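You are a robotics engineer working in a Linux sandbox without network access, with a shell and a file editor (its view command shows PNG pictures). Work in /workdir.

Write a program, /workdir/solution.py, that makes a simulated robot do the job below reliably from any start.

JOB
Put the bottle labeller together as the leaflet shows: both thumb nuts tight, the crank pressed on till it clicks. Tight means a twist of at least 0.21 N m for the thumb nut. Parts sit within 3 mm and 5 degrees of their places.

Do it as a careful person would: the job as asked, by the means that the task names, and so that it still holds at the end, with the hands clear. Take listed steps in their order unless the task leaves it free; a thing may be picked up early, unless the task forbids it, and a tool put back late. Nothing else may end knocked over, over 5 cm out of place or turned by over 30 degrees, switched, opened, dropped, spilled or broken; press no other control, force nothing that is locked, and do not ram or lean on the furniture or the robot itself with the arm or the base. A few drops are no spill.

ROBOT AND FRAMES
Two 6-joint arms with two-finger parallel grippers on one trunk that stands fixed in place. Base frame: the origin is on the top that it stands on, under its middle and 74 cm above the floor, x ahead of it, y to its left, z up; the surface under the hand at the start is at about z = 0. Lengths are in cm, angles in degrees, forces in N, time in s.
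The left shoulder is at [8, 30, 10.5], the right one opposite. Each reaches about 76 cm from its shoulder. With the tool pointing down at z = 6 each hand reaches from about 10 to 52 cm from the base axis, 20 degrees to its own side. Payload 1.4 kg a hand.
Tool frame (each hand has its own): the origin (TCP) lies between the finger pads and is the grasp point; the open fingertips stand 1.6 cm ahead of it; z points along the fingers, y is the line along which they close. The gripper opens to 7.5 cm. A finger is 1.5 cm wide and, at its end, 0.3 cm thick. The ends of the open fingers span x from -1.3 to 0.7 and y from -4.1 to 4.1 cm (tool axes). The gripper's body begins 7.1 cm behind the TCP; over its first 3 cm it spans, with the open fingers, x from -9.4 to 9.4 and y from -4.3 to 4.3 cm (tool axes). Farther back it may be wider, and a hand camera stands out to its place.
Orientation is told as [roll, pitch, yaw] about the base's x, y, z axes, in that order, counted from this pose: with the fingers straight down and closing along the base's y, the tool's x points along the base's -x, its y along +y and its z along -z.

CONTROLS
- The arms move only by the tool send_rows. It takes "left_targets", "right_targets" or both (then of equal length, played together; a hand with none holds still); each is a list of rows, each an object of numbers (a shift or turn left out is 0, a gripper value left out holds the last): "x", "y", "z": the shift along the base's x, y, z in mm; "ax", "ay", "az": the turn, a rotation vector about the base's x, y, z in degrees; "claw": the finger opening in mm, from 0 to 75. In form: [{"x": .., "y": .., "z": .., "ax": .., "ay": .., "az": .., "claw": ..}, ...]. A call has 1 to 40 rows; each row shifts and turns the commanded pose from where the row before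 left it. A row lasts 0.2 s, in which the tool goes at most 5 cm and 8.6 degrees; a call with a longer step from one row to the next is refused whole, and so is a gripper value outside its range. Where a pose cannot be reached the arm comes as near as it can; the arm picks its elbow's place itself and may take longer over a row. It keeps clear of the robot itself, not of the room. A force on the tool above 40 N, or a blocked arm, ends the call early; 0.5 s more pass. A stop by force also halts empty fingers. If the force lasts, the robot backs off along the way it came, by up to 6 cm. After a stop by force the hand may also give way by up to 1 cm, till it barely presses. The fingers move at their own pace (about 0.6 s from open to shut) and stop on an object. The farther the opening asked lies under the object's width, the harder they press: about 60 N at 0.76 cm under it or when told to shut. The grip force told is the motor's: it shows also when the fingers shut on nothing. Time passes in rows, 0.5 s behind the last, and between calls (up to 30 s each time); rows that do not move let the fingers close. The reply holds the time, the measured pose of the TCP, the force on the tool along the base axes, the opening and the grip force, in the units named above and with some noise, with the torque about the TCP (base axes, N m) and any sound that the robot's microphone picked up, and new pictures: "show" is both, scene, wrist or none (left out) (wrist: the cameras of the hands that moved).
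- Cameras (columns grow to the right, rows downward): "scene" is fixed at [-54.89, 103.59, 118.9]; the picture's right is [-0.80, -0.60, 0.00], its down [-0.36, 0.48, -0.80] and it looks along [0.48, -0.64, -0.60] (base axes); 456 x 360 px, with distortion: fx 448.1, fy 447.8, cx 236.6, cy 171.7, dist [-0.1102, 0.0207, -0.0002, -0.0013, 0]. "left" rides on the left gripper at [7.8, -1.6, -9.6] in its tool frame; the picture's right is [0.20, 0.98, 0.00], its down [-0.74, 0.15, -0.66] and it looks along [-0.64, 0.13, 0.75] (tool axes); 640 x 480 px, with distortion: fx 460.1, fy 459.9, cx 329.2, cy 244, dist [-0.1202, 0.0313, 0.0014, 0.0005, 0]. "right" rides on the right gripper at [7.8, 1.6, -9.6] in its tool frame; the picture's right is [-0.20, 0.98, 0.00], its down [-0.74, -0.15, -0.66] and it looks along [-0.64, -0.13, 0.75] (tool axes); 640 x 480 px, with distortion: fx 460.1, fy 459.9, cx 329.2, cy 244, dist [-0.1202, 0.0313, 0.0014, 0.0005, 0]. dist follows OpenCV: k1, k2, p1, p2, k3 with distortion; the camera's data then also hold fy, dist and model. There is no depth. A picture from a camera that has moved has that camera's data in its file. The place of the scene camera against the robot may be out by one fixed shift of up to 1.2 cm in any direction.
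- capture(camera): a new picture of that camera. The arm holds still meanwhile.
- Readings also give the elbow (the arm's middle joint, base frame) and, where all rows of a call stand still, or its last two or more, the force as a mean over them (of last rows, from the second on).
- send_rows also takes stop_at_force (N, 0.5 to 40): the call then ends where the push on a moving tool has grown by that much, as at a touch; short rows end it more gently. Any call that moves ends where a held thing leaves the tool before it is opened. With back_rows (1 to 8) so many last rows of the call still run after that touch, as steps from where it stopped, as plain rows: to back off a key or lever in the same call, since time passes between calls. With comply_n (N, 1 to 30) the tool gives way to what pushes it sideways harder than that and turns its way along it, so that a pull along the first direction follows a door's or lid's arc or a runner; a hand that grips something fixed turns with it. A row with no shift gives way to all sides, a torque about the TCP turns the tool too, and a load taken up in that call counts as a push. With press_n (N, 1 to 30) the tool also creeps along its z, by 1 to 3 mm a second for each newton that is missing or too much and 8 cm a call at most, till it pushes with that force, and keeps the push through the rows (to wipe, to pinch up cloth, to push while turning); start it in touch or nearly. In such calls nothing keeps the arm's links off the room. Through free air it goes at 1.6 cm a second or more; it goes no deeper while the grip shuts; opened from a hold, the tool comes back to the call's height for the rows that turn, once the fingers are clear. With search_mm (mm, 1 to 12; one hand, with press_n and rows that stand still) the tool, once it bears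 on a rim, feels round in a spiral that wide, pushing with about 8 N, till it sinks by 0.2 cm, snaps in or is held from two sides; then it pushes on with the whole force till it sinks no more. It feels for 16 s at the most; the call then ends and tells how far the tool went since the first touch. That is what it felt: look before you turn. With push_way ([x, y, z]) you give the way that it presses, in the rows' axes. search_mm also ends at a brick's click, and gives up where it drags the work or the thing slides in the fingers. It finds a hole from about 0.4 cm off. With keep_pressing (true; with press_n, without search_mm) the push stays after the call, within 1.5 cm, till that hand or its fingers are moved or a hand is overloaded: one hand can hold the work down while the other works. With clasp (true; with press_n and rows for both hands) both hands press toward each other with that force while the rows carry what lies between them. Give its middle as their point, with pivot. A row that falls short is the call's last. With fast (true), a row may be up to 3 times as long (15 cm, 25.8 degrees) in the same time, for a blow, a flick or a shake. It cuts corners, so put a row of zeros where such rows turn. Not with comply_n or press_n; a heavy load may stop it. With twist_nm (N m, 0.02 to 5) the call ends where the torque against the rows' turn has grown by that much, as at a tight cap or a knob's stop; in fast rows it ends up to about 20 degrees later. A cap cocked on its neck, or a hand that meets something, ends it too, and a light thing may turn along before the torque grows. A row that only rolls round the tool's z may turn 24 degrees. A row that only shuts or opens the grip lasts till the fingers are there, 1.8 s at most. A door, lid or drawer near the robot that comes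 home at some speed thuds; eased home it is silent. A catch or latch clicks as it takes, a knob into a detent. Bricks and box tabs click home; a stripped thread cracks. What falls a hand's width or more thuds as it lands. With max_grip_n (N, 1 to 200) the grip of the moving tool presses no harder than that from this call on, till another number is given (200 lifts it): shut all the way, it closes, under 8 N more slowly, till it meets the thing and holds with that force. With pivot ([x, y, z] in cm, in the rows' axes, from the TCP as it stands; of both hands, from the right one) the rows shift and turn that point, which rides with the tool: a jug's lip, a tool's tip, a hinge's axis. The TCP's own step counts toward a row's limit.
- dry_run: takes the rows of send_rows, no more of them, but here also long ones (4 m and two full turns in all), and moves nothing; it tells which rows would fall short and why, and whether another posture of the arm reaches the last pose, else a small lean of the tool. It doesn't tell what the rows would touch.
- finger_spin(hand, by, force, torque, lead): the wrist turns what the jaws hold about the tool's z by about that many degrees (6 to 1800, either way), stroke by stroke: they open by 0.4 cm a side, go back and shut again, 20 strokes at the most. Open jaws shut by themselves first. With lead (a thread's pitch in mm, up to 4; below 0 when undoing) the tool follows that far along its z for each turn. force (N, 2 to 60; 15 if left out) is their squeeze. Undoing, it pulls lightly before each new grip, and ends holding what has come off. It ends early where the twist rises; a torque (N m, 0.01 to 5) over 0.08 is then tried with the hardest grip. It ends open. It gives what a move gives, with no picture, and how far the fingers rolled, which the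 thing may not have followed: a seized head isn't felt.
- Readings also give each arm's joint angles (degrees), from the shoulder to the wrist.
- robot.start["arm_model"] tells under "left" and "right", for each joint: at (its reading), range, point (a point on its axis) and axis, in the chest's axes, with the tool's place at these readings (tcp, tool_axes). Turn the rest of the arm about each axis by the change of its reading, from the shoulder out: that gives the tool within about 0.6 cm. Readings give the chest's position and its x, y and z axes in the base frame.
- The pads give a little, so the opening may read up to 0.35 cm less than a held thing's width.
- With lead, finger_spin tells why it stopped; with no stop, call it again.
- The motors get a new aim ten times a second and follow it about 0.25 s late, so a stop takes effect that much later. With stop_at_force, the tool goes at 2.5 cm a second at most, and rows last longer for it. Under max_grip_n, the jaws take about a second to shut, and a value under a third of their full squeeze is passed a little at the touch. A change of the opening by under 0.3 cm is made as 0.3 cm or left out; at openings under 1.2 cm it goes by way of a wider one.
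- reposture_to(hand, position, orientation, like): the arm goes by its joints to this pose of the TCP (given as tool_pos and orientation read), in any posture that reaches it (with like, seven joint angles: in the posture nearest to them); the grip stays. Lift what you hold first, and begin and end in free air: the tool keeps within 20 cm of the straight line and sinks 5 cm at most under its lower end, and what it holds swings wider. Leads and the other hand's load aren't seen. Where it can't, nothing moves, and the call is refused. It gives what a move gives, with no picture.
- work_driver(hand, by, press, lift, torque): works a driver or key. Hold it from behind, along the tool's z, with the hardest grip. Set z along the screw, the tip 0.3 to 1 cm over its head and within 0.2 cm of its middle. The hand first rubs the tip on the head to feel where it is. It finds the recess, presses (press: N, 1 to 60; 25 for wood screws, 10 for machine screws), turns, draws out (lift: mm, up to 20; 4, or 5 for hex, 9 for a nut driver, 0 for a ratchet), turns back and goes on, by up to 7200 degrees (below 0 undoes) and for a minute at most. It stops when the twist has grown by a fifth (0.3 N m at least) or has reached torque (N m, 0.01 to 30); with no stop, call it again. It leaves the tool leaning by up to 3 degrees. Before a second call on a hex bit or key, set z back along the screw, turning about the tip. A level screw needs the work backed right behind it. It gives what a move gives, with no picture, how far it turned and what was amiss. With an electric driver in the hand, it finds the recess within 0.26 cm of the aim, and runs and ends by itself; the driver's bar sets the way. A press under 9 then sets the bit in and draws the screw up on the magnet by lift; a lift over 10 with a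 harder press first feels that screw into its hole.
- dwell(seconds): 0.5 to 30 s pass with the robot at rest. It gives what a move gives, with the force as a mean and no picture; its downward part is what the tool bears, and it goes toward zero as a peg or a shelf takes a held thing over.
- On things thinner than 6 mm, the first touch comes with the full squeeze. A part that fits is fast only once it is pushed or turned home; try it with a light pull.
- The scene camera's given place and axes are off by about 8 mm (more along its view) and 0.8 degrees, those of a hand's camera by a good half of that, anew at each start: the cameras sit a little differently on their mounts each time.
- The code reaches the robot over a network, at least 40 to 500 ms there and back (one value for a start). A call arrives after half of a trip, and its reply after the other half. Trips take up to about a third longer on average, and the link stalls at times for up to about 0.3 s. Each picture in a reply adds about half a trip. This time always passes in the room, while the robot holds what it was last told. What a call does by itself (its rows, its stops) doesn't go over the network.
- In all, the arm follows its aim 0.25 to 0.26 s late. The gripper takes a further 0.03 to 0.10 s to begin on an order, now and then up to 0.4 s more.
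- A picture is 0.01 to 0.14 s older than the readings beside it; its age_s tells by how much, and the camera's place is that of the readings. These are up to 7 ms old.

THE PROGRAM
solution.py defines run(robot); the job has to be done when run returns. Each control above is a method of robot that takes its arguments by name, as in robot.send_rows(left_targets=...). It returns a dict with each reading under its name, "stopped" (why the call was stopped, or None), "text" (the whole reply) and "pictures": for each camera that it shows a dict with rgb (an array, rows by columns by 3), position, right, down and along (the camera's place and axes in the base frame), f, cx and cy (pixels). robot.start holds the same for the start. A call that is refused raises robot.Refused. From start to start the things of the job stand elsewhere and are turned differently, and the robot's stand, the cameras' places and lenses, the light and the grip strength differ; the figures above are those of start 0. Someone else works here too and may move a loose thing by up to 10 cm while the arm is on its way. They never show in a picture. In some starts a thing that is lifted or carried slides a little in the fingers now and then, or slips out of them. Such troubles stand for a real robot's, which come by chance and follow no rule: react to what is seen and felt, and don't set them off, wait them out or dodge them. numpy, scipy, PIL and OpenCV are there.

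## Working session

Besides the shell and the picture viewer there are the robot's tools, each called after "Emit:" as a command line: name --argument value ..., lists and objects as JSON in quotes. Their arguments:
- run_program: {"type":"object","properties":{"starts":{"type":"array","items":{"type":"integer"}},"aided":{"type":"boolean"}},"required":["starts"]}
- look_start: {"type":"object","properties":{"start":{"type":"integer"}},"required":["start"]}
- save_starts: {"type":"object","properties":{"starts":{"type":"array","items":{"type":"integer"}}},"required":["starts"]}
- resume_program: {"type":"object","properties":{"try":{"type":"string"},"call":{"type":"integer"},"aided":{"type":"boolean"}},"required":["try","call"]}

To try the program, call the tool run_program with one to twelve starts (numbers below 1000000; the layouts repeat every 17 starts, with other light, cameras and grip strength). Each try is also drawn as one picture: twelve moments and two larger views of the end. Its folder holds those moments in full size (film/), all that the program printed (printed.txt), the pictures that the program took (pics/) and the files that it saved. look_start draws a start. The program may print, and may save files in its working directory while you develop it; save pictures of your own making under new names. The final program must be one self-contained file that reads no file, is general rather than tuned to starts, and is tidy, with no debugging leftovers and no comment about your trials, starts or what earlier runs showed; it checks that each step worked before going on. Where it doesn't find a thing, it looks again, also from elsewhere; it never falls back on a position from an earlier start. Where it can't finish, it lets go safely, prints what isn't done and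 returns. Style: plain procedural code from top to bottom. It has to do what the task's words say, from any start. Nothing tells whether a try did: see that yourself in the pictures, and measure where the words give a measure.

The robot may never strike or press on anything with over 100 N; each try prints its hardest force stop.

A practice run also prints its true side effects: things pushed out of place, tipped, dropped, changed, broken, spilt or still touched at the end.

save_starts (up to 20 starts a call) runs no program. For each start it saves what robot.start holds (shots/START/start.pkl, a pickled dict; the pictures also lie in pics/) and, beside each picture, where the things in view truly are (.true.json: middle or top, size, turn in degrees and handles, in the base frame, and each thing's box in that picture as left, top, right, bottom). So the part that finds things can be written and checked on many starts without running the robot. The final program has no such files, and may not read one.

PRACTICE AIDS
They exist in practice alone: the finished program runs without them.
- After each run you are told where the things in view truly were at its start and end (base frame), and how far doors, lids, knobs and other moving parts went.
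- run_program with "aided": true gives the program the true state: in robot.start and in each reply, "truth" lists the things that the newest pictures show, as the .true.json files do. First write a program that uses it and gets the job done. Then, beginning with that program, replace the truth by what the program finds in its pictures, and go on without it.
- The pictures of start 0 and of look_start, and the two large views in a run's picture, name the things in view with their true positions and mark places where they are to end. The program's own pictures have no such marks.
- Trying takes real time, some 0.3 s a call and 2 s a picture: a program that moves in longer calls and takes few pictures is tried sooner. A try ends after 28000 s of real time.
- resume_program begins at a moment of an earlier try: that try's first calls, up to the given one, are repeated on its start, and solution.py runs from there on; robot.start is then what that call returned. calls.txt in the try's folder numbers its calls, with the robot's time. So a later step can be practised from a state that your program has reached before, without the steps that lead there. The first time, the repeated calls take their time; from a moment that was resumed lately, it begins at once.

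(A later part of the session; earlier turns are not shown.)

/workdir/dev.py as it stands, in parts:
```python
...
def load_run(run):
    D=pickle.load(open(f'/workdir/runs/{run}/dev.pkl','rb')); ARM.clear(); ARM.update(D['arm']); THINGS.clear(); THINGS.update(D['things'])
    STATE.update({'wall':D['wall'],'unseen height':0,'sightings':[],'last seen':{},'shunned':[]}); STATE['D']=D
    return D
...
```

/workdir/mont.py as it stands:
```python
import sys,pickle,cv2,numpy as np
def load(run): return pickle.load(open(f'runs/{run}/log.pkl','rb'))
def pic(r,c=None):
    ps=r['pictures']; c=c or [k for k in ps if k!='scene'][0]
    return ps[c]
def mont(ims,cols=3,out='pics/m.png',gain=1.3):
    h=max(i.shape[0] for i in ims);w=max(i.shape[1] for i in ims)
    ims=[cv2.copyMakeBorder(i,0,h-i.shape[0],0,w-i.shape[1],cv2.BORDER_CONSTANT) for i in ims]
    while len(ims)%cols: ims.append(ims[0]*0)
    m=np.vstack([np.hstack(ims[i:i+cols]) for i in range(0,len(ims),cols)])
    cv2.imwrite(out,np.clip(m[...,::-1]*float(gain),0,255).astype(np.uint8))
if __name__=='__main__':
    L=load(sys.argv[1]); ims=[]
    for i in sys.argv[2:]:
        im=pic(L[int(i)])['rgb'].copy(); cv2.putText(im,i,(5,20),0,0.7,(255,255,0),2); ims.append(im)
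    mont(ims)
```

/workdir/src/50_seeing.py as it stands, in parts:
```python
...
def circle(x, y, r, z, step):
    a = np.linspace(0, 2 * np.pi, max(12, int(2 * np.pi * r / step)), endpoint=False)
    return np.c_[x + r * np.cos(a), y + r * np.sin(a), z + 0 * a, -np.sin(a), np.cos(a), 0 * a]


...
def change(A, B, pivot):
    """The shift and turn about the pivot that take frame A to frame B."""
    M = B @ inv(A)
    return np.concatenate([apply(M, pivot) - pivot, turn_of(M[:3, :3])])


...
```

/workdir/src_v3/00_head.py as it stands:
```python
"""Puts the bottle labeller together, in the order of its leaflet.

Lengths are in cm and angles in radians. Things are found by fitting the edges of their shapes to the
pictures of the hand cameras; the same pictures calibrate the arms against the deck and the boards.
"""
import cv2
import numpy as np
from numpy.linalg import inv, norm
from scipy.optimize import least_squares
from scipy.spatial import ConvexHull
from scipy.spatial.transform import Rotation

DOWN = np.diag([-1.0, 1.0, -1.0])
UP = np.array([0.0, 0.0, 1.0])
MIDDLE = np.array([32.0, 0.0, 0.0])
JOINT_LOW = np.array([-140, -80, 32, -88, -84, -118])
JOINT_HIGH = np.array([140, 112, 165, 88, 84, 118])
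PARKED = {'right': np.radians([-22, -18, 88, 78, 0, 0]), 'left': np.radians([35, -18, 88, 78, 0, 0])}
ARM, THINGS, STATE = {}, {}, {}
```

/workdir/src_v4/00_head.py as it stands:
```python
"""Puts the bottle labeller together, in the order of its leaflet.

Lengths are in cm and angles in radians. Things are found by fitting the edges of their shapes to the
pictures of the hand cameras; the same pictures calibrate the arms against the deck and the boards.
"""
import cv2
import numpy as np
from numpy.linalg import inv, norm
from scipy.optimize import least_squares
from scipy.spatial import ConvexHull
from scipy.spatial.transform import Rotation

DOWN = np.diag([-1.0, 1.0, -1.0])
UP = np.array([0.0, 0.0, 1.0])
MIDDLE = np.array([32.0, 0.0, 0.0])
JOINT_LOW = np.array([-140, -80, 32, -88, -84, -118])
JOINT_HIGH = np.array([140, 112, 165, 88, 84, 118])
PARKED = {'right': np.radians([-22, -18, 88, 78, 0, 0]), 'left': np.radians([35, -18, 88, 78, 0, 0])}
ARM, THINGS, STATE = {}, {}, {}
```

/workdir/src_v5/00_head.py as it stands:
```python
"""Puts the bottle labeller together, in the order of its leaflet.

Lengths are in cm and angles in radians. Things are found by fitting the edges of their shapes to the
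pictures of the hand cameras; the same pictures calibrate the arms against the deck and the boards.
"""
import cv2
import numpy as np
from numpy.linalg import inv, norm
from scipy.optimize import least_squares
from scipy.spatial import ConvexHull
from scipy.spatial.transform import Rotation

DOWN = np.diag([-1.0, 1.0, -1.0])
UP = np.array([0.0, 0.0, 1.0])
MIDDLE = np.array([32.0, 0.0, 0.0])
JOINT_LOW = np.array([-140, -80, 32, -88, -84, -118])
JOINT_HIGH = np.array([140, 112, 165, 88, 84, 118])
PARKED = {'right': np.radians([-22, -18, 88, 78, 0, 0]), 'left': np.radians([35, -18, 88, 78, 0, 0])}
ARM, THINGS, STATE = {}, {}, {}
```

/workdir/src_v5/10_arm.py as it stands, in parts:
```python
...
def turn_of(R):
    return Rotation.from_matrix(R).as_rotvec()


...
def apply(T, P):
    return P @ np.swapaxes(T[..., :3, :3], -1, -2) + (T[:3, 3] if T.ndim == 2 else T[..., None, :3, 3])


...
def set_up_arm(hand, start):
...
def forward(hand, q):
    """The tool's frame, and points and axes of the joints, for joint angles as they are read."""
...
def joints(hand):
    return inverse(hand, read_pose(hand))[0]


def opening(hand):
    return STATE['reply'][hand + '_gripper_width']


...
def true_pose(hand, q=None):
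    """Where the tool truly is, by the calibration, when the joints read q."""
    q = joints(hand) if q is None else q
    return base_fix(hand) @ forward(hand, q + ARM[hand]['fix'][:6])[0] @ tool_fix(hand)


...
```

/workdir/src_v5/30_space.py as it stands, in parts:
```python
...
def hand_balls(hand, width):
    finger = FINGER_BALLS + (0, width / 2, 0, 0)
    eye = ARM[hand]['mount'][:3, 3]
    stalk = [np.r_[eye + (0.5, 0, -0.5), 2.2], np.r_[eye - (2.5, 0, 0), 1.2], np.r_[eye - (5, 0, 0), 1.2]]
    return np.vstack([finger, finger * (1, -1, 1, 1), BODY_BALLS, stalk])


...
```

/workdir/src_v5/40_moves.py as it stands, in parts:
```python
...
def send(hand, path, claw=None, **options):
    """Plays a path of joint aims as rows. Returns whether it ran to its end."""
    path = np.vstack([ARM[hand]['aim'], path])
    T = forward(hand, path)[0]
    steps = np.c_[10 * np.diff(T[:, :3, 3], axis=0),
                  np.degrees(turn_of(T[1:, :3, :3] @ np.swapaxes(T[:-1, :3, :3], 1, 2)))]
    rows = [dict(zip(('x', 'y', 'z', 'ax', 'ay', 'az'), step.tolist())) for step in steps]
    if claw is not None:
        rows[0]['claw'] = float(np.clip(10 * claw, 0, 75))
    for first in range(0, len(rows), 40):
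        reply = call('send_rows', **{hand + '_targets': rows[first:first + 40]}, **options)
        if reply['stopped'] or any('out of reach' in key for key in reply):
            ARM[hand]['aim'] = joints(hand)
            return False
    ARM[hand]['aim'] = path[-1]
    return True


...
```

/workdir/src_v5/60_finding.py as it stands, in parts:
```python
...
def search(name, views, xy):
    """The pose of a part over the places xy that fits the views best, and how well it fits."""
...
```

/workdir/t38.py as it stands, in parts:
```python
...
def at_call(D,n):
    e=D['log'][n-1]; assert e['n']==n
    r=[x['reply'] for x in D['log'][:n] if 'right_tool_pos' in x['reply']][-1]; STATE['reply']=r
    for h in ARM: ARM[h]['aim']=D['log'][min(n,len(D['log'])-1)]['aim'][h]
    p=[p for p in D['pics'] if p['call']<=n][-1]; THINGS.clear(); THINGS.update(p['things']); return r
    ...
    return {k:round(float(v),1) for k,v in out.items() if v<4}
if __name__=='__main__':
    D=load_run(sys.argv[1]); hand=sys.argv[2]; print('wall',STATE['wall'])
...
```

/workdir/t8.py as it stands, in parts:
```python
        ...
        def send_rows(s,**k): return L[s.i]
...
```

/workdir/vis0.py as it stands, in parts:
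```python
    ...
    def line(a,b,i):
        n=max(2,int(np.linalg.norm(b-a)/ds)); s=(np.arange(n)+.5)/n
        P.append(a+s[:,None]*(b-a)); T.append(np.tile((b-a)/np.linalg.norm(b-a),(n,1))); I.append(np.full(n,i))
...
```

```bash
cd /workdir && cat > t50.py <<'E'
from t38 import *
def dump(run,hand,a,b):
    D=load_run(run)
    for n in range(a,b+1):
        e=D['log'][n-1]
        if e['control']=='capture': continue
        r=at_call(D,n); q=joints(hand); lag=change(forward(hand,q)[0],forward(hand,ARM[hand]['aim'])[0],forward(hand,q)[0][:3,3])*[10,10,10,57.3,57.3,57.3]
        print(n,len(e['args'].get(hand+'_targets',[])),'q',np.degrees(q).round(),'aim',np.degrees(ARM[hand]['aim']).round(),'tcp',true_pose(hand)[:3,3].round(1),'lag',lag.round(),'F',r[hand+'_force'],r['stopped'],[k for k in r if 'reach' in k])
if __name__=='__main__': dump(sys.argv[1],sys.argv[2],int(sys.argv[3]),int(sys.argv[4]))
E
python3 t50.py 017_start307 right 780 787; echo; python3 t50.py 017_start312 right 545 552; echo; python3 t50.py 017_start314 right 524 529; echo;  python3 t50.py 017_start314 right 549 554; echo; python3 t50.py 017_start316 right 473 477; echo;  python3 t50.py 017_start309 right 655 659; echo; python3 t50.py 017_start317 right 612 619; python3 t50.py 014_start102 left 297 301
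```

```text
780 1 q [  23.   -6.  112.   75.  -11. -114.] aim [  22.   -6.  112.   75.  -11. -115.] tcp [ 29.3 -21.8  11.1] lag [ 1. -1. -2.  0.  0.  0.] F [-0.2, 1.1, -0.4] None []
781 1 q [  23.   -6.  113.   75.  -11. -114.] aim [  22.   -6.  113.   74.  -11. -115.] tcp [ 29.3 -21.9  11.1] lag [ 0. -1. -3.  0.  0.  0.] F [0.6, 1.1, 2.6] None []
782 1 q [  23.   -7.  113.   75.  -11. -114.] aim [  22.   -6.  114.   74.  -11. -115.] tcp [ 29.3 -21.9  11. ] lag [-1. -2. -6.  0.  1. -0.] F [1.7, 1.7, 4.7] None []
783 1 q [  23.   -7.  113.   74.  -11. -114.] aim [  22.   -6.  114.   74.  -11. -115.] tcp [ 29.2 -21.9  11. ] lag [-2. -2. -8. -0.  1.  0.] F [0.6, 0.4, 4.5] None []
784 2 q [  23.   -7.  114.   74.  -11. -114.] aim [  22.   -6.  115.   73.  -11. -115.] tcp [ 29.2 -21.9  11. ] lag [ -2.  -2. -11.  -0.   2.   0.] F [-0.3, 0.8, 7.0] None []
785 2 q [  23.   -7.  114.   74.  -11. -114.] aim [  22.   -6.  116.   72.  -11. -115.] tcp [ 29.2 -21.8  11. ] lag [ -2.  -2. -14.  -1.   2.   0.] F [1.0, -0.7, 9.4] None []
786 6 q [  23.   -7.  110.   79.  -11. -114.] aim [  22.   -6.  109.   79.  -11. -115.] tcp [ 28.8 -22.1  12.5] lag [ 2.  0.  2.  0. -0.  0.] F [-0.2, -0.3, -1.5] None []
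787 32 q [ 60.   3. 119.  49.   0.  -2.] aim [ 59.   3. 119.  49.   0.  -2.] tcp [19.8 -8.   4.7] lag [ 1. -1. -3. -0.  0. -0.] F [0.5, 0.0, 0.1] None []

545 34 q [-88.  12. 127.  58. -36.  91.] aim [-89.  12. 126.  59. -36.  90.] tcp [ 20.2 -53.1   5.2] lag [-1.  1.  1.  1. -0. -0.] F [0.2, -0.1, 0.7] None []
547 7 q [-91.   1. 142.  58. -41.  76.] aim [-91.   1. 142.  58. -41.  76.] tcp [ 20.3 -45.7   6.1] lag [0. 0. 0. 0. 0. 0.] F [0.1, -1.4, 0.6] None ['right hand out of reach, approached as far as the arm can']
548 3 q [-91.   1. 142.  58. -41.  76.] aim [-91.   1. 142.  58. -41.  76.] tcp [ 20.3 -45.7   6.1] lag [0. 0. 0. 0. 0. 0.] F [-0.1, -1.3, -0.4] None []
549 4 q [-91.  -1. 139.  63. -41.  76.] aim [-90.  -1. 139.  63. -41.  76.] tcp [ 20.3 -45.8   7.9] lag [ 0. -2.  2. -0.  0. -0.] F [-0.5, -0.4, -0.8] None []
550 0 q [-91.  -1. 139.  63. -41.  76.] aim [-90.  -1. 139.  63. -41.  76.] tcp [ 20.3 -45.8   7.9] lag [ 0. -2.  2. -0.  0. -0.] F [-0.3, -0.6, -1.1] None []
551 0 q [-91.  -1. 139.  63. -41.  76.] aim [-90.  -1. 139.  63. -41.  76.] tcp [ 20.3 -45.8   7.9] lag [ 0. -2.  2. -0.  0. -0.] F [0.2, -0.2, 0.5] None []
552 0 q [-91.  -1. 139.  63. -41.  76.] aim [-90.  -1. 139.  63. -41.  76.] tcp [ 20.3 -45.8   7.9] lag [ 0. -2.  2. -0.  0. -0.] F [0.6, -0.8, -1.4] None []

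524 18 q [-19.   0. 142.  40. -62.  43.] aim [-20.  -1. 143.  40. -62.  42.] tcp [ 28.7 -21.4   8.8] lag [-4. -1.  1.  0. -1. -0.] F [0.0, 0.3, 0.2] None []
526 33 q [-84. -36. 154.  42. -24.  94.] aim [-84. -36. 154.  42. -24.  94.] tcp [ 18.1 -47.8   6.7] lag [ 0.  0.  0.  0.  0. -0.] F [0.2, -1.0, -0.9] None ['right hand out of reach, approached as far as the arm can']
527 3 q [-84. -36. 154.  42. -24.  94.] aim [-84. -36. 154.  42. -24.  94.] tcp [ 18.1 -47.8   6.7] lag [ 0.  0.  0.  0.  0. -0.] F [-0.3, -0.4, 0.8] None []
528 4 q [-84. -39. 151.  48. -24.  95.] aim [-84. -39. 151.  49. -24.  94.] tcp [ 18.1 -46.9   8.1] lag [-0. -2.  5. -1. -0.  0.] F [0.1, 0.0, -1.3] None []
529 0 q [-84. -39. 151.  48. -24.  95.] aim [-84. -39. 151.  49. -24.  94.] tcp [ 18.1 -47.    8.1] lag [-0. -2.  5. -1. -0.  0.] F [0.0, 0.4, -1.0] None []

549 5 q [-101.    7.  140.   48.  -37.   71.] aim [-101.    7.  140.   48.  -37.   70.] tcp [ 15.2 -50.3   2. ] lag [ 0.  1.  1. -0. -0.  0.] F [0.2, 0.5, 1.2] None []
550 4 q [-100.    4.  139.   53.  -37.   71.] aim [-101.    3.  138.   54.  -37.   70.] tcp [ 15.2 -50.1   3.6] lag [-0. -1.  5. -1. -0.  1.] F [-0.7, -1.4, -1.3] None []
551 40 q [-100.  -21.  154.   50.  -36.   71.] aim [-100.  -21.  154.   50.  -36.   71.] tcp [ 16.1 -45.2   4.7] lag [ 0.  0. -0. -0. -0.  0.] F [0.2, -1.6, -0.6] None ['right hand out of reach, approached as far as the arm can']
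552 4 q [-100.  -24.  151.   55.  -36.   71.] aim [-100.  -24.  151.   56.  -36.   72.] tcp [ 16.1 -45.    6.4] lag [ 0. -2.  3. -0.  0. -0.] F [-0.3, -0.7, -1.1] None []
553 40 q [-35. -41. 129.  39. -67. -12.] aim [-100.  -24.  151.   56.  -36.   72.] tcp [ 29.3 -28.7  25.5] lag [-127. -163. -184.  126.   52. -103.] F [-1.1, 0.9, -2.4] None []
554 24 q [ 16. -17. 138.  62. -51. -91.] aim [ 15. -17. 139.  62. -52. -91.] tcp [ 20.2 -15.6   7.1] lag [ 0.  0. -1.  0.  0. -1.] F [0.9, -0.2, 0.3] None []

473 2 q [-72.   8. 116.  80. -29. -46.] aim [-72.   8. 116.  80. -29. -46.] tcp [ 16.4 -43.9   7.9] lag [ 1. -1.  1.  0. -0. -0.] F [-0.5, 1.2, 0.0] None []
474 40 q [-112.  -26.  149.   59.  -37.   57.] aim [-112.  -26.  149.   59.  -37.   57.] tcp [ 14.5 -44.4   7.2] lag [-0. -0.  0.  0.  0. -0.] F [0.7, -3.1, 0.8] None ['right hand out of reach, approached as far as the arm can']
475 3 q [-112.  -26.  149.   58.  -38.   57.] aim [-112.  -26.  149.   59.  -37.   57.] tcp [ 14.5 -45.    7.5] lag [ 0.  6. -4.  2.  0.  0.] F [1.0, -4.0, 3.6] None []
476 4 q [-112.  -28.  148.   66.  -37.   57.] aim [-112.  -29.  146.   65.  -37.   57.] tcp [ 14.7 -43.3   8.7] lag [-3. -7.  4. -2.  1.  0.] F [1.2, -0.4, -1.6] None []
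477 0 q [-112.  -28.  148.   66.  -37.   57.] aim [-112.  -29.  146.   65.  -37.   57.] tcp [ 14.7 -43.3   8.7] lag [-3. -7.  4. -2.  1.  0.] F [0.5, -0.8, -0.4] None []

655 5 q [ -0. -18. 148.  10. -11.   7.] aim [ -0. -18. 148.  10. -11.   7.] tcp [ 34.4 -26.5   3.9] lag [ 0.  0. -0.  0. -0. -0.] F [-1.3, 0.4, 1.8] stopped in row 2 (right hand): the force on the tool passed its limit at 40 N (the readings are from after the stop); the commanded pose is now the measured one []
656 6 q [  0. -19. 145.  18.  -9.   7.] aim [  0. -19. 145.  18.  -9.   7.] tcp [ 33.1 -26.8   4.2] lag [ 0.  0.  0. -0.  0.  0.] F [6.0, 1.9, -14.4] None []
657 33 q [ -0. -29. 142.  18. -11.   7.] aim [ -0. -29. 142.  18. -11.   7.] tcp [ 34.9 -26.7  10.5] lag [ 0.  0.  0. -0.  0.  0.] F [-0.2, 0.0, 0.2] stopped in row 4 (right hand): the held thing left the tool; the commanded pose is now the measured one []
658 3 q [ -0. -29. 142.  18. -10.   7.] aim [ -0. -29. 142.  18. -11.   7.] tcp [ 34.8 -26.7  10.4] lag [ 0.  0.  0.  0. -0.  0.] F [-0.2, -0.2, 0.0] None []
659 4 q [ -1. -29. 139.  23. -11.   7.] aim [ -2. -29. 138.  23. -12.   6.] tcp [ 34.8 -27.1  12.1] lag [ 1. -0.  4.  0. -1.  0.] F [-0.9, 0.9, -1.1] None []

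612 10 q [ -7.  39.  58.  71.  38. -91.] aim [ -7.  40.  58.  71.  39. -91.] tcp [ 50.7 -49.9  15.4] lag [ 1. -1. -2. -0.  0. -0.] F [-2.6, 0.6, -0.6] None []
614 9 q [ -12.   58.   44.   73.   36. -106.] aim [ -13.   59.   42.   84.   35. -106.] tcp [ 53.4 -54.4   6.4] lag [-31.   6.  -5.   3.  10.  -0.] F [-6.0, 0.5, -1.9] None []
616 21 q [-23.  37.  72.  56.  10. -44.] aim [-20.  43.  63.  56.  18. -35.] tcp [ 44.9 -52.7   4.8] lag [32. -6.  6. -7. -3. -8.] F [2.1, -2.2, 1.9] None []
618 37 q [-29.   7. 120.   7.  13.  88.] aim [-30.   8. 119.   8.  11.  87.] tcp [ 46.3 -51.1   6.8] lag [-2. -2. -6.  1.  1.  1.] F [-3.1, 1.0, -0.1] None []
297 2 q [-66. -28. 150.  51. -10. 106.] aim [-66. -28. 150.  51. -11. 106.] tcp [20.3 17.4  3.2] lag [-2.  1.  0.  0.  0.  0.] F [0.1, 0.0, 0.9] None []
298 2 q [-66. -28. 150.  51. -10. 106.] aim [-66. -28. 150.  51. -10. 106.] tcp [20.3 17.4  3.1] lag [ 0.  0.  0.  0. -0.  0.] F [-0.2, 0.2, 0.3] None ['left hand out of reach, approached as far as the arm can']
299 0 q [-66. -28. 150.  51. -10. 106.] aim [-66. -28. 150.  51. -10. 106.] tcp [20.3 17.5  3.1] lag [ 0. -0.  0. -0. -0.  0.] F [-0.7, 0.3, 1.9] None []
300 0 q [-66. -28. 150.  50. -10. 106.] aim [-66. -28. 150.  51. -10. 106.] tcp [20.3 17.5  3.1] lag [ 0. -0.  0. -0. -0.  0.] F [-0.5, 0.6, 0.5] None []
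301 3 q [-66. -28. 150.  50. -11. 106.] aim [-66. -28. 150.  51. -10. 106.] tcp [20.3 17.5  3. ] lag [ 0. -0.  1. -0. -0.  0.] F [-0.1, -1.0, 1.2] None []
```

```bash
cd /workdir && cat > t51.py <<'E'
from t38 import *
import glob
def feats(hand,q,width):
    a=ARM[hand]; balls=hand_balls(hand,width); T,links,axes=forward(hand,q); P=apply(T,balls[:,:3]); r=balls[:,3]
    col=np.maximum(np.hypot(P[:,0]-a['base'][0],P[:,1]-a['base'][1])-6.5,P[:,2]-15)-r
    up=links[2]-links[1]; al=np.clip((P-links[1])@up/(up@up),0,1); arm=norm(P-links[1]-al[:,None]*up,axis=1)-4-r
    m=np.array([links[3],links[4]-6*axes[4],links[4]]); mc=norm((m-links[0])[:,:2],axis=1); ms=norm(m-links[1],axis=1)
    return np.r_[col.min(),arm.min(),mc,ms,m[1,2],np.degrees(q[1:])]
good=[];bad=[]
for d in sorted(glob.glob('runs/01[1-7]_*/dev.pkl')):
    run=d.split('/')[1]; D=load_run(run)
    for e in D['log']:
        r=e['reply']
        for h in ARM:
            if h+'_targets' in e['args']:
                STATE['reply']=r; q=joints(h)
                if q[2]>2.2:
                    f=feats(h,q,opening(h)); (bad if any('reach' in k and 'body' in str(v) for k,v in r.items()) else good).append(f)
good,bad=np.array(good),np.array(bad); np.set_printoptions(precision=1); print('col arm | mc knuckle, motor, wrist | ms knuckle, motor, wrist | z motor| q'); print(bad); print(len(good))
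for k in (0,1,3,4,6,7): print(k,np.sort(good[:,k])[[0,3,10,30,100,200]])
print(good[np.argsort(good[:,3])[:40:4]])
E
python3 t51.py
```

```text
col arm | mc knuckle, motor, wrist | ms knuckle, motor, wrist | z motor| q
[[  2.9   3.5  13.6  20.5  14.5  19.2  20.4  14.8  19.2 -27.8 150.2  50.5 -10.5 106.4]
 [  4.4   6.1  22.1  25.1  19.5  22.6  23.1  17.8  11.9   1.2 141.8  57.7 -40.9  75.6]
 [  2.7   4.9  11.   19.2  13.5  17.7  20.   14.2  20.7 -35.6 153.7  42.5 -24.2  94.3]
 [  2.9   3.6  14.5  20.2  14.2  17.6  18.8  13.2  15.2 -21.2 154.   49.5 -36.   71.5]
 [  2.1   3.3  14.2  19.9  13.9  19.5  19.4  14.2  18.  -25.9 149.5  58.9 -37.3  57.4]]
1721
0 [0.6 1.2 1.3 1.9 3.  4.3]
1 [1.5 2.2 2.4 3.  4.2 5.5]
3 [ 8.7 16.6 18.1 19.4 21.1 22.4]
4 [ 6.4 11.7 12.7 13.7 15.6 16.7]
6 [18.8 19.2 20.  20.8 22.2 23.5]
7 [12.9 13.8 14.3 15.4 16.6 18.1]
[[  5.7   9.7   0.4   8.7   6.4  26.8  30.2  24.3  39.9 -61.8 131.3  43.   24.9 -36.8]
 [  4.1   7.1   8.1  17.1  11.9  24.6  25.5  20.1  31.  -44.7 136.9  56.9  13.6 -75.1]
 [  6.   10.9   8.2  17.7  13.6  23.8  27.3  21.3  32.8 -44.9 138.9  39.2  26.8 -59.7]
 [  3.2   6.4   9.1  18.3  13.3  19.   22.1  16.2  25.5 -43.1 150.6  38.  -14.2  59.2]
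 [  2.    4.1  10.4  18.5  12.8  18.7  20.2  14.5  22.1 -38.7 151.4  48.4 -24.1  94.7]
 [  2.3   3.3  11.5  19.   13.1  20.7  21.1  15.8  23.  -36.2 146.6  56.4 -26.5 -68. ]
 [  2.7   4.9  11.   19.2  13.5  17.7  20.   14.2  20.7 -35.6 153.7  42.5 -24.2  94.3]
 [  3.2   5.4  10.6  19.3  14.   15.5  19.6  13.6  19.6 -34.8 158.9  28.4  56.7 -66.9]
 [  2.8   3.7  11.8  19.4  13.6  20.3  21.1  15.6  22.5 -34.8 147.6  53.8   9.3  94.7]
 [  4.1   6.2  11.1  19.4  13.8  22.   23.2  17.7  25.9 -37.6 143.4  52.4 -46.1  43.2]]
```

```bash
cd /workdir && cat build.sh && cat src/00_head.py src/10_arm.py > solution.py && cat >> solution.py <<'E'


def run(robot):
    import pickle
    STATE['reply'] = robot.start
    for h in PARKED: set_up_arm(h, robot.start)
    rng = np.random.default_rng(int(robot.start['right_tool_pos'][0] * 1000)); out = []
    def rows(hand, path):
        T = forward(hand, path)[0]
        steps = np.c_[10 * np.diff(T[:, :3, 3], axis=0), np.degrees(turn_of(T[1:, :3, :3] @ np.swapaxes(T[:-1, :3, :3], 1, 2)))]
        return [dict(zip(('x', 'y', 'z', 'ax', 'ay', 'az'), s.tolist())) for s in steps]
    for hand in ARM:
        q0 = joints(hand); mid = np.radians([0, -10, 115, 60, 0, 0]); mid[0] = q0[0]
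        robot.send_rows(**{hand + '_targets': rows(hand, np.linspace(q0, mid, 30))})
        for i in range(250):
            while True:
                q = np.radians([np.degrees(mid[0]) + rng.uniform(-30, 30), rng.uniform(-45, 15), rng.uniform(135, 165), rng.uniform(20, 85), rng.uniform(-65, 65), rng.uniform(-115, 115)])
                T = forward(hand, q)[0]
                if T[2, 2] < -0.4 and 2 < T[2, 3] < 18: break
            path = np.linspace(mid, q, 25)
            try: r = robot.dry_run(**{hand + '_targets': rows(hand, path)})
            except robot.Refused as e: r = dict(text='refused %s' % e)
            out.append((hand, path, r.get('text')))
            if i < 4: print(r)
    pickle.dump((out, ARM), open('probe.pkl', 'wb'))
E
```

```text
#!/bin/bash
cd /workdir; cat src/*.py hooks.py "$@" > solution.py; python -c "import ast;ast.parse(open('solution.py').read())"; python -m pyflakes solution.py 2>/dev/null; wc -l solution.py
```

Emit:
run_program --starts '[0,1]' --aided true

```text
start 0: the program ran to its end; ended at 52 s after 502 calls; force stops 0; side effects: none; picture: runs/018_start0/film.png
truly, at the start (base frame, cm): reel plate middle [48.3, 25.6, 1.8], turned -165.0 degrees; label reel middle [24.9, 24.9, 3.1], turned -79.0 degrees; reel cover middle [45.1, 11.8, 1.9], turned -1.0 degrees; guide roller middle [33.8, -33.8, 3.3], turned -133.0 degrees; guide roller middle [48.4, -41.1, 2.5], turned -111.0 degrees; press roller middle [23.8, -55.2, 3.3], turned -72.0 degrees; bridge bar middle [23.6, -43.7, 2.0], turned -87.0 degrees; peel plate middle [40.6, -53.9, 3.6], turned -87.0 degrees; winding spool middle [35.4, -42.9, 3.5], turned -169.0 degrees; thumb nut middle [38.7, 28.3, 1.2], turned 111.0 degrees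; crank middle [45.9, -57.9, 1.5], turned -98.0 degrees; parts board middle [32.7, -45.3, 1.1], turned -87.0 degrees; parts board middle [34.5, 14.9, 0.4], turned -92.0 degrees; labeller deck middle [34.5, -15.0, 4.8], turned -90.0 degrees; leaflet middle [60.9, -6.9, 13.3], turned -89.0 degrees
truly, at the end (base frame, cm): reel plate middle [48.3, 25.6, 1.8], turned -165.0 degrees; label reel middle [24.9, 24.9, 3.1], turned -79.0 degrees; reel cover middle [45.1, 11.8, 1.9], turned -1.0 degrees; guide roller middle [33.8, -33.8, 3.3], turned -133.0 degrees; guide roller middle [48.4, -41.1, 2.5], turned -111.0 degrees; press roller middle [23.8, -55.2, 3.3], turned -72.0 degrees; bridge bar middle [23.6, -43.7, 2.0], turned -87.0 degrees; peel plate middle [40.6, -53.9, 3.6], turned -87.0 degrees; winding spool middle [35.4, -42.9, 3.5], turned -169.0 degrees; thumb nut middle [38.7, 28.3, 1.2], turned 111.0 degrees; crank middle [45.9, -57.9, 1.5], turned -98.0 degrees; parts board middle [32.7, -45.3, 1.1], turned -87.0 degrees; parts board middle [34.5, 14.9, 0.4], turned -92.0 degrees; labeller deck middle [34.5, -15.0, 4.8], turned -90.0 degrees
, 3.0]}, {'name': 'crank', 'centre': [45.9, -57.9, 1.5], 'size': [2.4, 6.0, 4.5], 'yaw': -98.0, 'tilt': 94, 'foot_top_z': [-0.7, 3.6]}, {'name': 'parts board', 'centre': [32.7, -45.3, 1.1], 'size': [25.6, 25.6, 2.2], 'yaw': -87.0, 'tilt': 0, 'foot_top_z': [0.0, 2.2]}, {'name': 'parts board', 'centre': [34.5, 14.9, 0.4], 'size': [25.6, 25.6, 0.8], 'yaw': -92.0, 'tilt': 0, 'foot_top_z': [0.0, 0.8]}, {'name': 'labeller deck', 'centre': [34.5, -15.0, 4.8], 'size': [25.2, 16.0, 9.5], 'yaw': -90.0, 'tilt': 0, 'foot_top_z': [0.0, 9.5]}], 'pictures': {}}
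{'stopped': None, 'text': 'every row is in reach', 'every row is in reach': '', 'truth': [{'name': 'reel plate', 'centre': [48.3, 25.6, 1.8], 'size': [10.0, 10.0, 2.2], 'yaw': -165.0, 'tilt': 8, 'foot_top_z': [-0.2, 3.8]}, {'name': 'label reel', 'centre': [24.9, 24.9, 3.1], 'size': [5.8, 5.8, 4.5], 'yaw': -79.0, 'tilt': 0, 'foot_top_z': [0.8, 5.3]}, {'name': 'reel cover', 'centre': [45.1, 11.8, 1.9], 'size': [8.0, 8.0, 2.2], 'yaw': -1.0, 'tilt': 0, 'foot_top_z': [0.8, 3.0]}, {'name': 'guide roller', 'centre': [33.8, -33.8, 3.3], 'size': [2.2, 2.2, 5.0], 'yaw': -133.0, 'tilt': 0, 'foot_top_z': [0.8, 5.8]}, {'name': 'guide roller', 'centre': [48.4, -41.1, 2.5], 'size': [2.2, 2.2, 5.0], 'yaw': -111.0, 'tilt': 0, 'foot_top_z': [0.0, 5.0]}, {'name': 'press roller', 'centre': [23.8, -55.2, 3.3], 'size': [3.2, 3.2, 5.0], 'yaw': -72.0, 'tilt': 0, 'foot_top_z': [0.8, 5.8]}, {'name': 'bridge bar', 'centre': [23.6, -43.7, 2.0], 'size': [13.6, 2.6, 0.8], 'yaw': -87.0, 'tilt': 0, 'foot_top_z': [1.6, 2.4]}, {'name': 'peel plate', 'centre': [40.6, -53.9, 3.6], 'size': [4.0, 0.5, 5.6], 'yaw': -87.0, 'tilt': 0, 'foot_top_z': [0.8, 6.4]}, {'name': 'winding spool', 'centre': [35.4, -42.9, 3.5], 'size': [5.2, 5.2, 5.4], 'yaw': -169.0, 'tilt': 0, 'foot_top_z': [0.8, 6.2]}, {'name': 'thumb nut', 'centre': [38.7, 28.3, 1.2], 'size': [3.0, 3.0, 1.4], 'yaw': 111.0, 'tilt': 48, 'foot_top_z': [-0.7, 3.0]}, {'name': 'crank', 'centre': [45.9, -57.9, 1.5], 'size': [2.4, 6.0, 4.5], 'yaw': -98.0, 'tilt': 94, 'foot_top_z': [-0.7, 3.6]}, {'name': 'parts board', 'centre': [32.7, -45.3, 1.1], 'size': [25.6, 25.6, 2.2], 'yaw': -87.0, 'tilt': 0, 'foot_top_z': [0.0, 2.2]}, {'name': 'parts board', 'centre': [34.5, 14.9, 0.4], 'size': [25.6, 25.6, 0.8], 'yaw': -92.0, 'tilt': 0, 'foot_top_z': [0.0, 0.8]}, {'name':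 'labeller deck', 'centre': [34.5, -15.0, 4.8], 'size': [25.2, 16.0, 9.5], 'yaw': -90.0, 'tilt': 0, 'foot_top_z': [0.0, 9.5]}], 'pictures': {}}

start 1: the program ran to its end; ended at 62 s after 502 calls; force stops 0; side effects: none; picture: runs/018_start1/film.png
truly, at the start (base frame, cm): reel plate middle [39.8, 24.0, 1.9], turned -81.0 degrees; label reel middle [25.0, 23.7, 3.1], turned -122.0 degrees; reel cover middle [42.5, 11.1, 1.9], turned -81.0 degrees; guide roller middle [18.3, -53.5, 1.1], turned -80.0 degrees; guide roller middle [36.4, -32.2, 3.3], turned 90.0 degrees; press roller middle [27.1, -54.3, 3.3], turned -102.0 degrees; bridge bar middle [24.8, -44.0, 2.0], turned -84.0 degrees; peel plate middle [42.3, -53.4, 3.6], turned -84.0 degrees; winding spool middle [47.6, -54.2, 3.5], turned -34.0 degrees; thumb nut middle [28.5, 7.6, 1.5], turned -121.0 degrees; crank middle [38.6, -43.6, 1.8], turned -130.0 degrees; parts board middle [34.7, 16.9, 0.4], turned -81.0 degrees; parts board middle [33.9, -45.1, 1.1], turned -84.0 degrees
truly, at the end (base frame, cm): reel plate middle [39.8, 24.0, 1.9], turned -81.0 degrees; label reel middle [25.0, 23.7, 3.1], turned -122.0 degrees; reel cover middle [42.5, 11.1, 1.9], turned -81.0 degrees; guide roller middle [18.3, -53.5, 1.1], turned -80.0 degrees; guide roller middle [36.4, -32.2, 3.3], turned 90.0 degrees; press roller middle [27.1, -54.3, 3.3], turned -102.0 degrees; bridge bar middle [24.8, -44.0, 2.0], turned -84.0 degrees; peel plate middle [42.3, -53.4, 3.6], turned -84.0 degrees; winding spool middle [47.6, -54.2, 3.5], turned -34.0 degrees; thumb nut middle [26.4, 16.1, 1.5], turned 165.0 degrees; crank middle [38.6, -43.6, 1.8], turned -130.0 degrees; parts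 board middle [34.7, 16.9, 0.4], turned -81.0 degrees; parts board middle [33.9, -45.1, 1.1], turned -84.0 degrees; labeller deck middle [34.5, -15.0, 4.8], turned -90.0 degrees
15.0, 4.8], 'size': [25.2, 16.0, 9.5], 'yaw': -90.0, 'tilt': 0, 'foot_top_z': [0.0, 9.5]}], 'pictures': {}}
{'stopped': None, 'text': "left hand would fall short: row 23, 24 (row 23: the arm would meet the robot's body; short by 0.6 cm and 5.0 degrees; no clear posture reaches the last pose from here; it does with the tool turned by [9.0, 3.0, -12.0] degrees about the base axes)", 'left hand would fall short': "row 23, 24 (row 23: the arm would meet the robot's body; short by 0.6 cm and 5.0 degrees; no clear posture reaches the last pose from here; it does with the tool turned by [9.0, 3.0, -12.0] degrees about the base axes)", 'truth': [{'name': 'reel plate', 'centre': [39.8, 24.0, 1.9], 'size': [10.0, 10.0, 2.2], 'yaw': -81.0, 'tilt': 0, 'foot_top_z': [0.8, 3.0]}, {'name': 'label reel', 'centre': [25.0, 23.7, 3.1], 'size': [5.8, 5.8, 4.5], 'yaw': -122.0, 'tilt': 0, 'foot_top_z': [0.8, 5.3]}, {'name': 'reel cover', 'centre': [42.5, 11.1, 1.9], 'size': [8.0, 8.0, 2.2], 'yaw': -81.0, 'tilt': 0, 'foot_top_z': [0.8, 3.0]}, {'name': 'guide roller', 'centre': [18.3, -53.5, 1.1], 'size': [2.2, 2.2, 5.0], 'yaw': -80.0, 'tilt': 90, 'foot_top_z': [-0.4, 2.6]}, {'name': 'guide roller', 'centre': [36.4, -32.2, 3.3], 'size': [2.2, 2.2, 5.0], 'yaw': 90.0, 'tilt': 0, 'foot_top_z': [0.8, 5.8]}, {'name': 'press roller', 'centre': [27.1, -54.3, 3.3], 'size': [3.2, 3.2, 5.0], 'yaw': -102.0, 'tilt': 0, 'foot_top_z': [0.8, 5.8]}, {'name': 'bridge bar', 'centre': [24.8, -44.0, 2.0], 'size': [13.6, 2.6, 0.8], 'yaw': -84.0, 'tilt': 0, 'foot_top_z': [1.6, 2.4]}, {'name': 'peel plate', 'centre': [42.3, -53.4, 3.6], 'size':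 [4.0, 0.5, 5.6], 'yaw': -84.0, 'tilt': 0, 'foot_top_z': [0.8, 6.4]}, {'name': 'winding spool', 'centre': [47.6, -54.2, 3.5], 'size': [5.2, 5.2, 5.4], 'yaw': -34.0, 'tilt': 0, 'foot_top_z': [0.8, 6.2]}, {'name': 'thumb nut', 'centre': [28.5, 7.6, 1.5], 'size': [3.0, 3.0, 1.4], 'yaw': -121.0, 'tilt': 0, 'foot_top_z': [0.8, 2.2]}, {'name': 'crank', 'centre': [38.6, -43.6, 1.8], 'size': [2.4, 6.0, 4.5], 'yaw': -130.0, 'tilt': 90, 'foot_top_z': [0.3, 3.3]}, {'name': 'parts board', 'centre': [34.7, 16.9, 0.4], 'size': [25.6, 25.6, 0.8], 'yaw': -81.0, 'tilt': 0, 'foot_top_z': [0.0, 0.8]}, {'name': 'parts board', 'centre': [33.9, -45.1, 1.1], 'size': [25.6, 25.6, 2.2], 'yaw': -84.0, 'tilt': 0, 'foot_top_z': [0.0, 2.2]}, {'name': 'labeller deck', 'centre': [34.5, -15.0, 4.8], 'size': [25.2, 16.0, 9.5], 'yaw': -90.0, 'tilt': 0, 'foot_top_z': [0.0, 9.5]}], 'pictures': {}}
```

```bash
cd /workdir && cat > t52.py <<'E'
from dev import *
import re
load_run('017_start312'); M={h:ARM[h]['told'] for h in ARM}
Q=[];Y=[];H=[]
for r in ('018_start0','018_start1'):
    out,A=pickle.load(open(f'runs/{r}/probe.pkl','rb'))
    for h,path,text in out:
        m=re.search(r"row (\d+): the arm would meet",text)
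        if m:
            k=int(m[1]); Q+=[path[k],path[max(k-2,0)]]; Y+=[1,0]; H+=[h,h]
        elif 'every row' in text: Q.append(path[-1]); Y.append(0); H.append(h)
        else: print(text[:150])
Q,Y,H=np.array(Q),np.array(Y),np.array(H); print(len(Y),Y.sum())
pickle.dump((Q,Y,H),open('/tmp/probe.pkl','wb'))
F=[]
for q,h in zip(Q,H):
    a=ARM[h]; T,links,axes=forward(h,q); balls=hand_balls(h,7.5); P=apply(T,balls[:,:3]); r=balls[:,3]
    col=np.maximum(np.hypot(P[:,0]-a['base'][0],P[:,1]-a['base'][1])-6.5,P[:,2]-15)-r
    up=links[2]-links[1]; al=np.clip((P-links[1])@up/(up@up),0,1); arm=norm(P-links[1]-al[:,None]*up,axis=1)-4-r
    F.append([col.min(),arm.min(),*balls[col.argmin(),:3],*balls[arm.argmin(),:3]])
F=np.array(F); np.set_printoptions(precision=1)
import sys
im=np.full((500,1000,3),255,np.uint8)
for f,q,y,h in zip(F,Q,Y,H):
    c=(255,0,0) if y else (0,0,255); cv2.circle(im,(int(250+25*f[0]),int(350-25*f[1])),2,c,-1); cv2.circle(im,(int(750+115*q[5]),int(350-25*min(f[:2]))),2,c,-1)
cv2.line(im,(0,350),(1000,350),(0,0,0)); cv2.line(im,(250,0),(250,500),(0,0,0)); mont([im],1,gain=1)
print(np.c_[F,np.degrees(Q[:,1:])][Y==1][np.argsort(-F[Y==1][:,:2].min(1))[:15]])
E
python3 t52.py
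```

```text
1446 446
[[  4.    4.8  -0.5   4.9  -4.9  -0.5   4.9  -4.9   8.  132.9  68.1  13.6 -58.5]
 [  3.9   5.4  -8.2   5.   -6.6  -4.4   0.  -17.   -7.9 157.4  33.4  56.6 -95. ]
 [  3.8   5.    0.5  -3.9   1.4  -0.   -4.4  -2.5  -5.4 129.9  72.2  10.7  38.9]
 [  3.7   4.6  -4.4   5.   -6.6  -4.4   5.   -6.6  -8.8 143.6  58.9  31.2 -68.9]
 [  3.7   5.2  -8.2   5.   -6.6  -4.4   3.   -9.  -21.9 155.5  40.4  33.9 -83.6]
 [  3.7   4.7  -2.4   5.   -6.6  -0.5   5.   -6.6   4.4 144.2  64.4  52.6 -43.9]
 [  3.5   5.9  -8.2   5.   -6.6  -1.2   3.   -9.    1.7 154.5  38.4  48.8 -66.2]
 [  3.3   4.5   8.4   1.8 -10.2   8.4   1.8 -10.2  -2.4 131.8  68.9   8.6 -39.2]
 [  3.2   4.2   8.4   1.8 -10.2  -0.5   4.9  -4.9  -4.9 134.4  67.2  18.9 -38.2]
 [  3.1   4.    8.4   1.8 -10.2  -0.5   4.9  -4.9  -4.4 131.4  71.2  10.4 -39.6]
 [  3.1   3.7  -0.5  -4.9  -4.9  -0.2  -4.6  -3.5 -14.5 131.9  71.4   2.7  42.7]
 [  3.    4.1  -4.4   0.  -17.   -4.4   0.  -17.  -22.8 158.8  38.8  54.3 -66.6]
 [  3.    4.8   0.5  -3.9   1.4  -0.   -4.4  -2.5   0.2 129.1  72.4  -4.5  28.4]
 [  2.8   3.5  -0.5  -4.9  -4.9  -0.5  -4.9  -4.9 -10.4 135.   70.8  20.5  52.4]
 [  2.7   3.7  -0.5   5.   -6.6  -0.5   5.   -6.6 -14.6 147.6  52.4  26.4 -53.5]]
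```

View /workdir/pics/m.png

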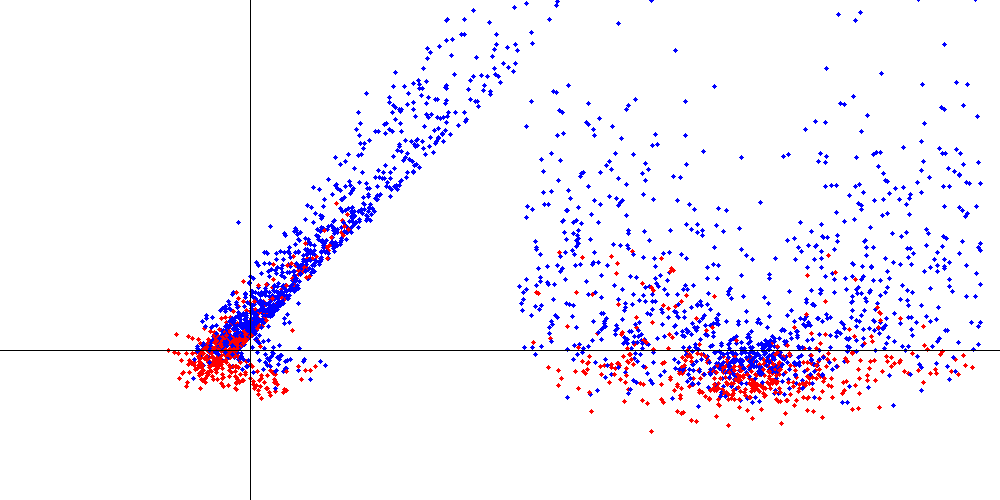

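```bash
cd /workdir && cat > t53.py <<'E'
from dev import *
from scipy.optimize import minimize
load_run('017_start312'); Q,Y,H=pickle.load(open('/tmp/probe.pkl','rb'))
extra=[('right',[-91,1.2,141.8,57.7,-40.9,75.6]),('right',[-84,-35.6,153.7,42.5,-24.2,94.3]),('right',[-100,-21.2,154,49.5,-36,71.5]),('right',[-112,-25.9,149.5,58.9,-37.3,57.4]),('left',[-66,-27.8,150.2,50.5,-10.5,106.4])]
Q=np.vstack([Q,np.radians([e[1] for e in extra])]); Y=np.r_[Y,[1]*5]; H=np.r_[H,[e[0] for e in extra]]
P=[];A=[]
for q,h in zip(Q,H):
    T,links,axes=forward(h,q); b=hand_balls(h,7.5); p=apply(T,b[:,:3]); P.append(p-ARM[h]['base']*(1,1,0))
    up=links[2]-links[1]; al=np.clip((p-links[1])@up/(up@up),0,1); A.append((norm(p-links[1]-al[:,None]*up,axis=1)-4-b[:,3]).min())
P=np.array(P); r=b[:,3]; A=np.array(A)
col=(np.maximum(np.hypot(P[...,0],P[...,1])-6.5,P[...,2]-15)-r).min(1); g0=np.minimum(col,A)
np.set_printoptions(precision=1)
for i in np.flatnonzero((Y==1)&(g0>1.5)):
    d=np.hypot(P[i,:,0],P[i,:,1])-r; k=(d+1.0*P[i,:,2]).argmin(); print(H[i],np.degrees(Q[i]).round(),'g %.1f'%g0[i],P[i,d.argmin()],P[i,k])
def gap(x):
    d=np.stack([np.abs(P[...,0]-x[3])-x[0],np.abs(P[...,1])-x[1],P[...,2]-x[2]],-1); return (norm(np.maximum(d,0),axis=-1)+np.minimum(d.max(-1),0)-r).min(1)
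sel=g0>0.8
f=lambda x:np.logaddexp(0,np.where(Y,2.5,-2.5)*gap(x))[sel].sum()
for x0 in ([6,12,3,0],[8,8,6,0],[4,14,6,0]):
    res=minimize(f,x0,method='Nelder-Mead',options=dict(maxfev=250)); g=gap(res.x); print(res.x,res.fun,'missed',((g>0)&(Y==1)&sel).sum(),'false',((g<0)&(Y==0)&sel).sum(),'of',(sel&(Y==1)).sum(),(sel&(Y==0)).sum(),g[-5:])
E
python3 t53.py
```

```text
right [-61. -23. 159.  39.  54. -67.] g 3.0 [  7.  -11.8  14.2] [  1.4 -12.6   3.5]
right [-68. -22. 155.  40.  34. -84.] g 3.7 [  2.5 -11.4   4. ] [  2.5 -11.4   4. ]
right [-63.  -8. 157.  33.  57. -95.] g 3.9 [ -1.2 -11.8   3.2] [ -1.2 -11.8   3.2]
right [-45. -29. 157.  46.  47. -86.] g 2.3 [ 9.4 -9.  16.2] [ 3.5 -9.9  5.7]
right [-35.  -8. 140.  66.  21. -43.] g 1.8 [ 5.6 -7.9  8.8] [ 2.8 -9.7  3.3]
right [-63. -12. 150.  48.  43. -37.] g 1.7 [-5.6 -8.8 15.6] [  0.2 -13.    4.4]
right [-46.   2. 154.  38.  49. -66.] g 3.5 [  4.7 -10.4   0.1] [  4.7 -10.4   0.1]
right [-58.   4. 144.  64.  53. -44.] g 3.7 [ -0.5 -11.6   8.9] [  2.5 -11.8   4. ]
right [-59. -32. 154.  53.  49. -66.] g 1.8 [  6.6 -10.6  17.7] [  2.  -11.    6.5]
right [-63.  -2. 132.  69.   5. -34.] g 1.9 [ -1.8 -10.5  17.1] [ 3.3 -9.   3.8]
left [ 18.   4. 139.  69. -18.  63.] g 1.7 [8.1 5.2 7.3] [4.  8.7 3.5]
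right [-80. -31. 156.  47.  53. -79.] g 2.2 [  2.6 -12.7  17.1] [ -3.3 -11.1   6.6]
right [-47. -19. 150.  50.  32. -49.] g 2.5 [  2.7 -10.1   8.1] [  0.8 -13.4   2.2]
right [-52.   3. 130.  75.  12.  64.] g 1.5 [ 4.2 -7.   4.5] [ 4.2 -7.   4.5]
right [-77. -15. 148.  52.  26. -53.] g 2.7 [ -2.4 -10.3   8.1] [ -6.6 -11.3   1.2]
right [-50. -10. 135.  71.  20.  52.] g 2.8 [  3.3 -10.2  11.4] [ 1.6 -9.6  5.1]
right [ -75.  -18.  141.   66.  -15. -105.] g 2.3 [ 4.6 -9.   9.3] [  2.  -11.    1.7]
right [-65. -14. 134.  69.  19. -32.] g 2.2 [-3.6 -8.8 19.4] [ -0.4 -11.1   5.7]
right [-58. -20. 151.  50.  40. -41.] g 1.7 [-5.7 -8.6 16.1] [  1.4 -11.9   5.3]
right [-61.  -8. 136.  68.  18.  38.] g 1.9 [ 9.9 -3.8 13. ] [  6.4 -10.8   1.1]
right [-54.  -4. 131.  71.  10. -40.] g 3.1 [ -1.  -11.8  18.4] [ 2.8 -9.5  4.9]
right [-74. -15. 132.  71.   3.  43.] g 3.1 [  1.6 -10.8  12.2] [ 2.4 -9.5  5.9]
right [-75.   0. 129.  72.  -4.  28.] g 3.0 [ 2.8 -9.2  4.6] [ 2.8 -9.2  4.6]
right [-60. -15. 135.  69.   4. -48.] g 2.4 [ 4.7 -9.1 11.1] [ 2.6 -9.3  5. ]
right [-55.   8. 133.  68.  14. -59.] g 4.0 [  3.6 -11.3   8.1] [  0.5 -10.7   2.5]
right [-80.  -9. 144.  59.  31. -69.] g 3.7 [ -1.6 -11.6   8.3] [ -1.  -11.6   5.8]
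right [-72.  -2. 132.  69.   9. -39.] g 3.3 [ -4.3 -11.2  17.3] [  0.4 -10.2   3.9]
right [ -65.  -13.  142.   76.  -57. -106.] g 2.3 [ 8.7 -5.5 11.5] [  3.5 -11.4   5.2]
right [-67.  -5. 130.  72.  11.  39.] g 3.8 [  0.8 -10.4   5.5] [  0.8 -10.4   5.5]
right [-62.  -5. 134.  67.  19. -38.] g 3.2 [ -3.3 -11.4  18.2] [ -0.1 -11.3   3.8]
left [-19.   4. 137.  71.  30. -18.] g 2.1 [ 8.1 -5.9  7.9] [ 4.4 -8.9  3.6]
right [-91.   1. 142.  58. -41.  76.] g 4.5 [  2.6 -12.1   5.3] [  2.6 -12.1   5.3]
right [-84. -36. 154.  42. -24.  94.] g 2.7 [  1.2 -13.4  19.1] [  2.2 -11.9   7.1]
right [-100.  -21.  154.   50.  -36.   72.] g 2.3 [  1.4 -10.1   5.6] [  2.5 -10.3   4.2]
right [-112.  -26.  150.   59.  -37.   57.] g 1.8 [ 3.3 -9.2 11. ] [ -0.3 -10.9   6.5]
left [-66. -28. 150.  50. -10. 106.] g 2.1 [ 3.7 -9.3  7.6] [ 6.  -9.1  6.3]
[ 3.4 10.5  5.6 -0. ] 43.996325346226165 missed 13 false 5 of 50 563 [ 0.2  0.6 -1.6 -0.4  0.5]
[ 3.4 10.5  5.6  0. ] 43.99479284099364 missed 13 false 5 of 50 563 [ 0.2  0.6 -1.6 -0.4  0.5]
[ 3.4 10.5  5.6  0. ] 43.994216828952986 missed 13 false 5 of 50 563 [ 0.2  0.6 -1.6 -0.4  0.5]
```

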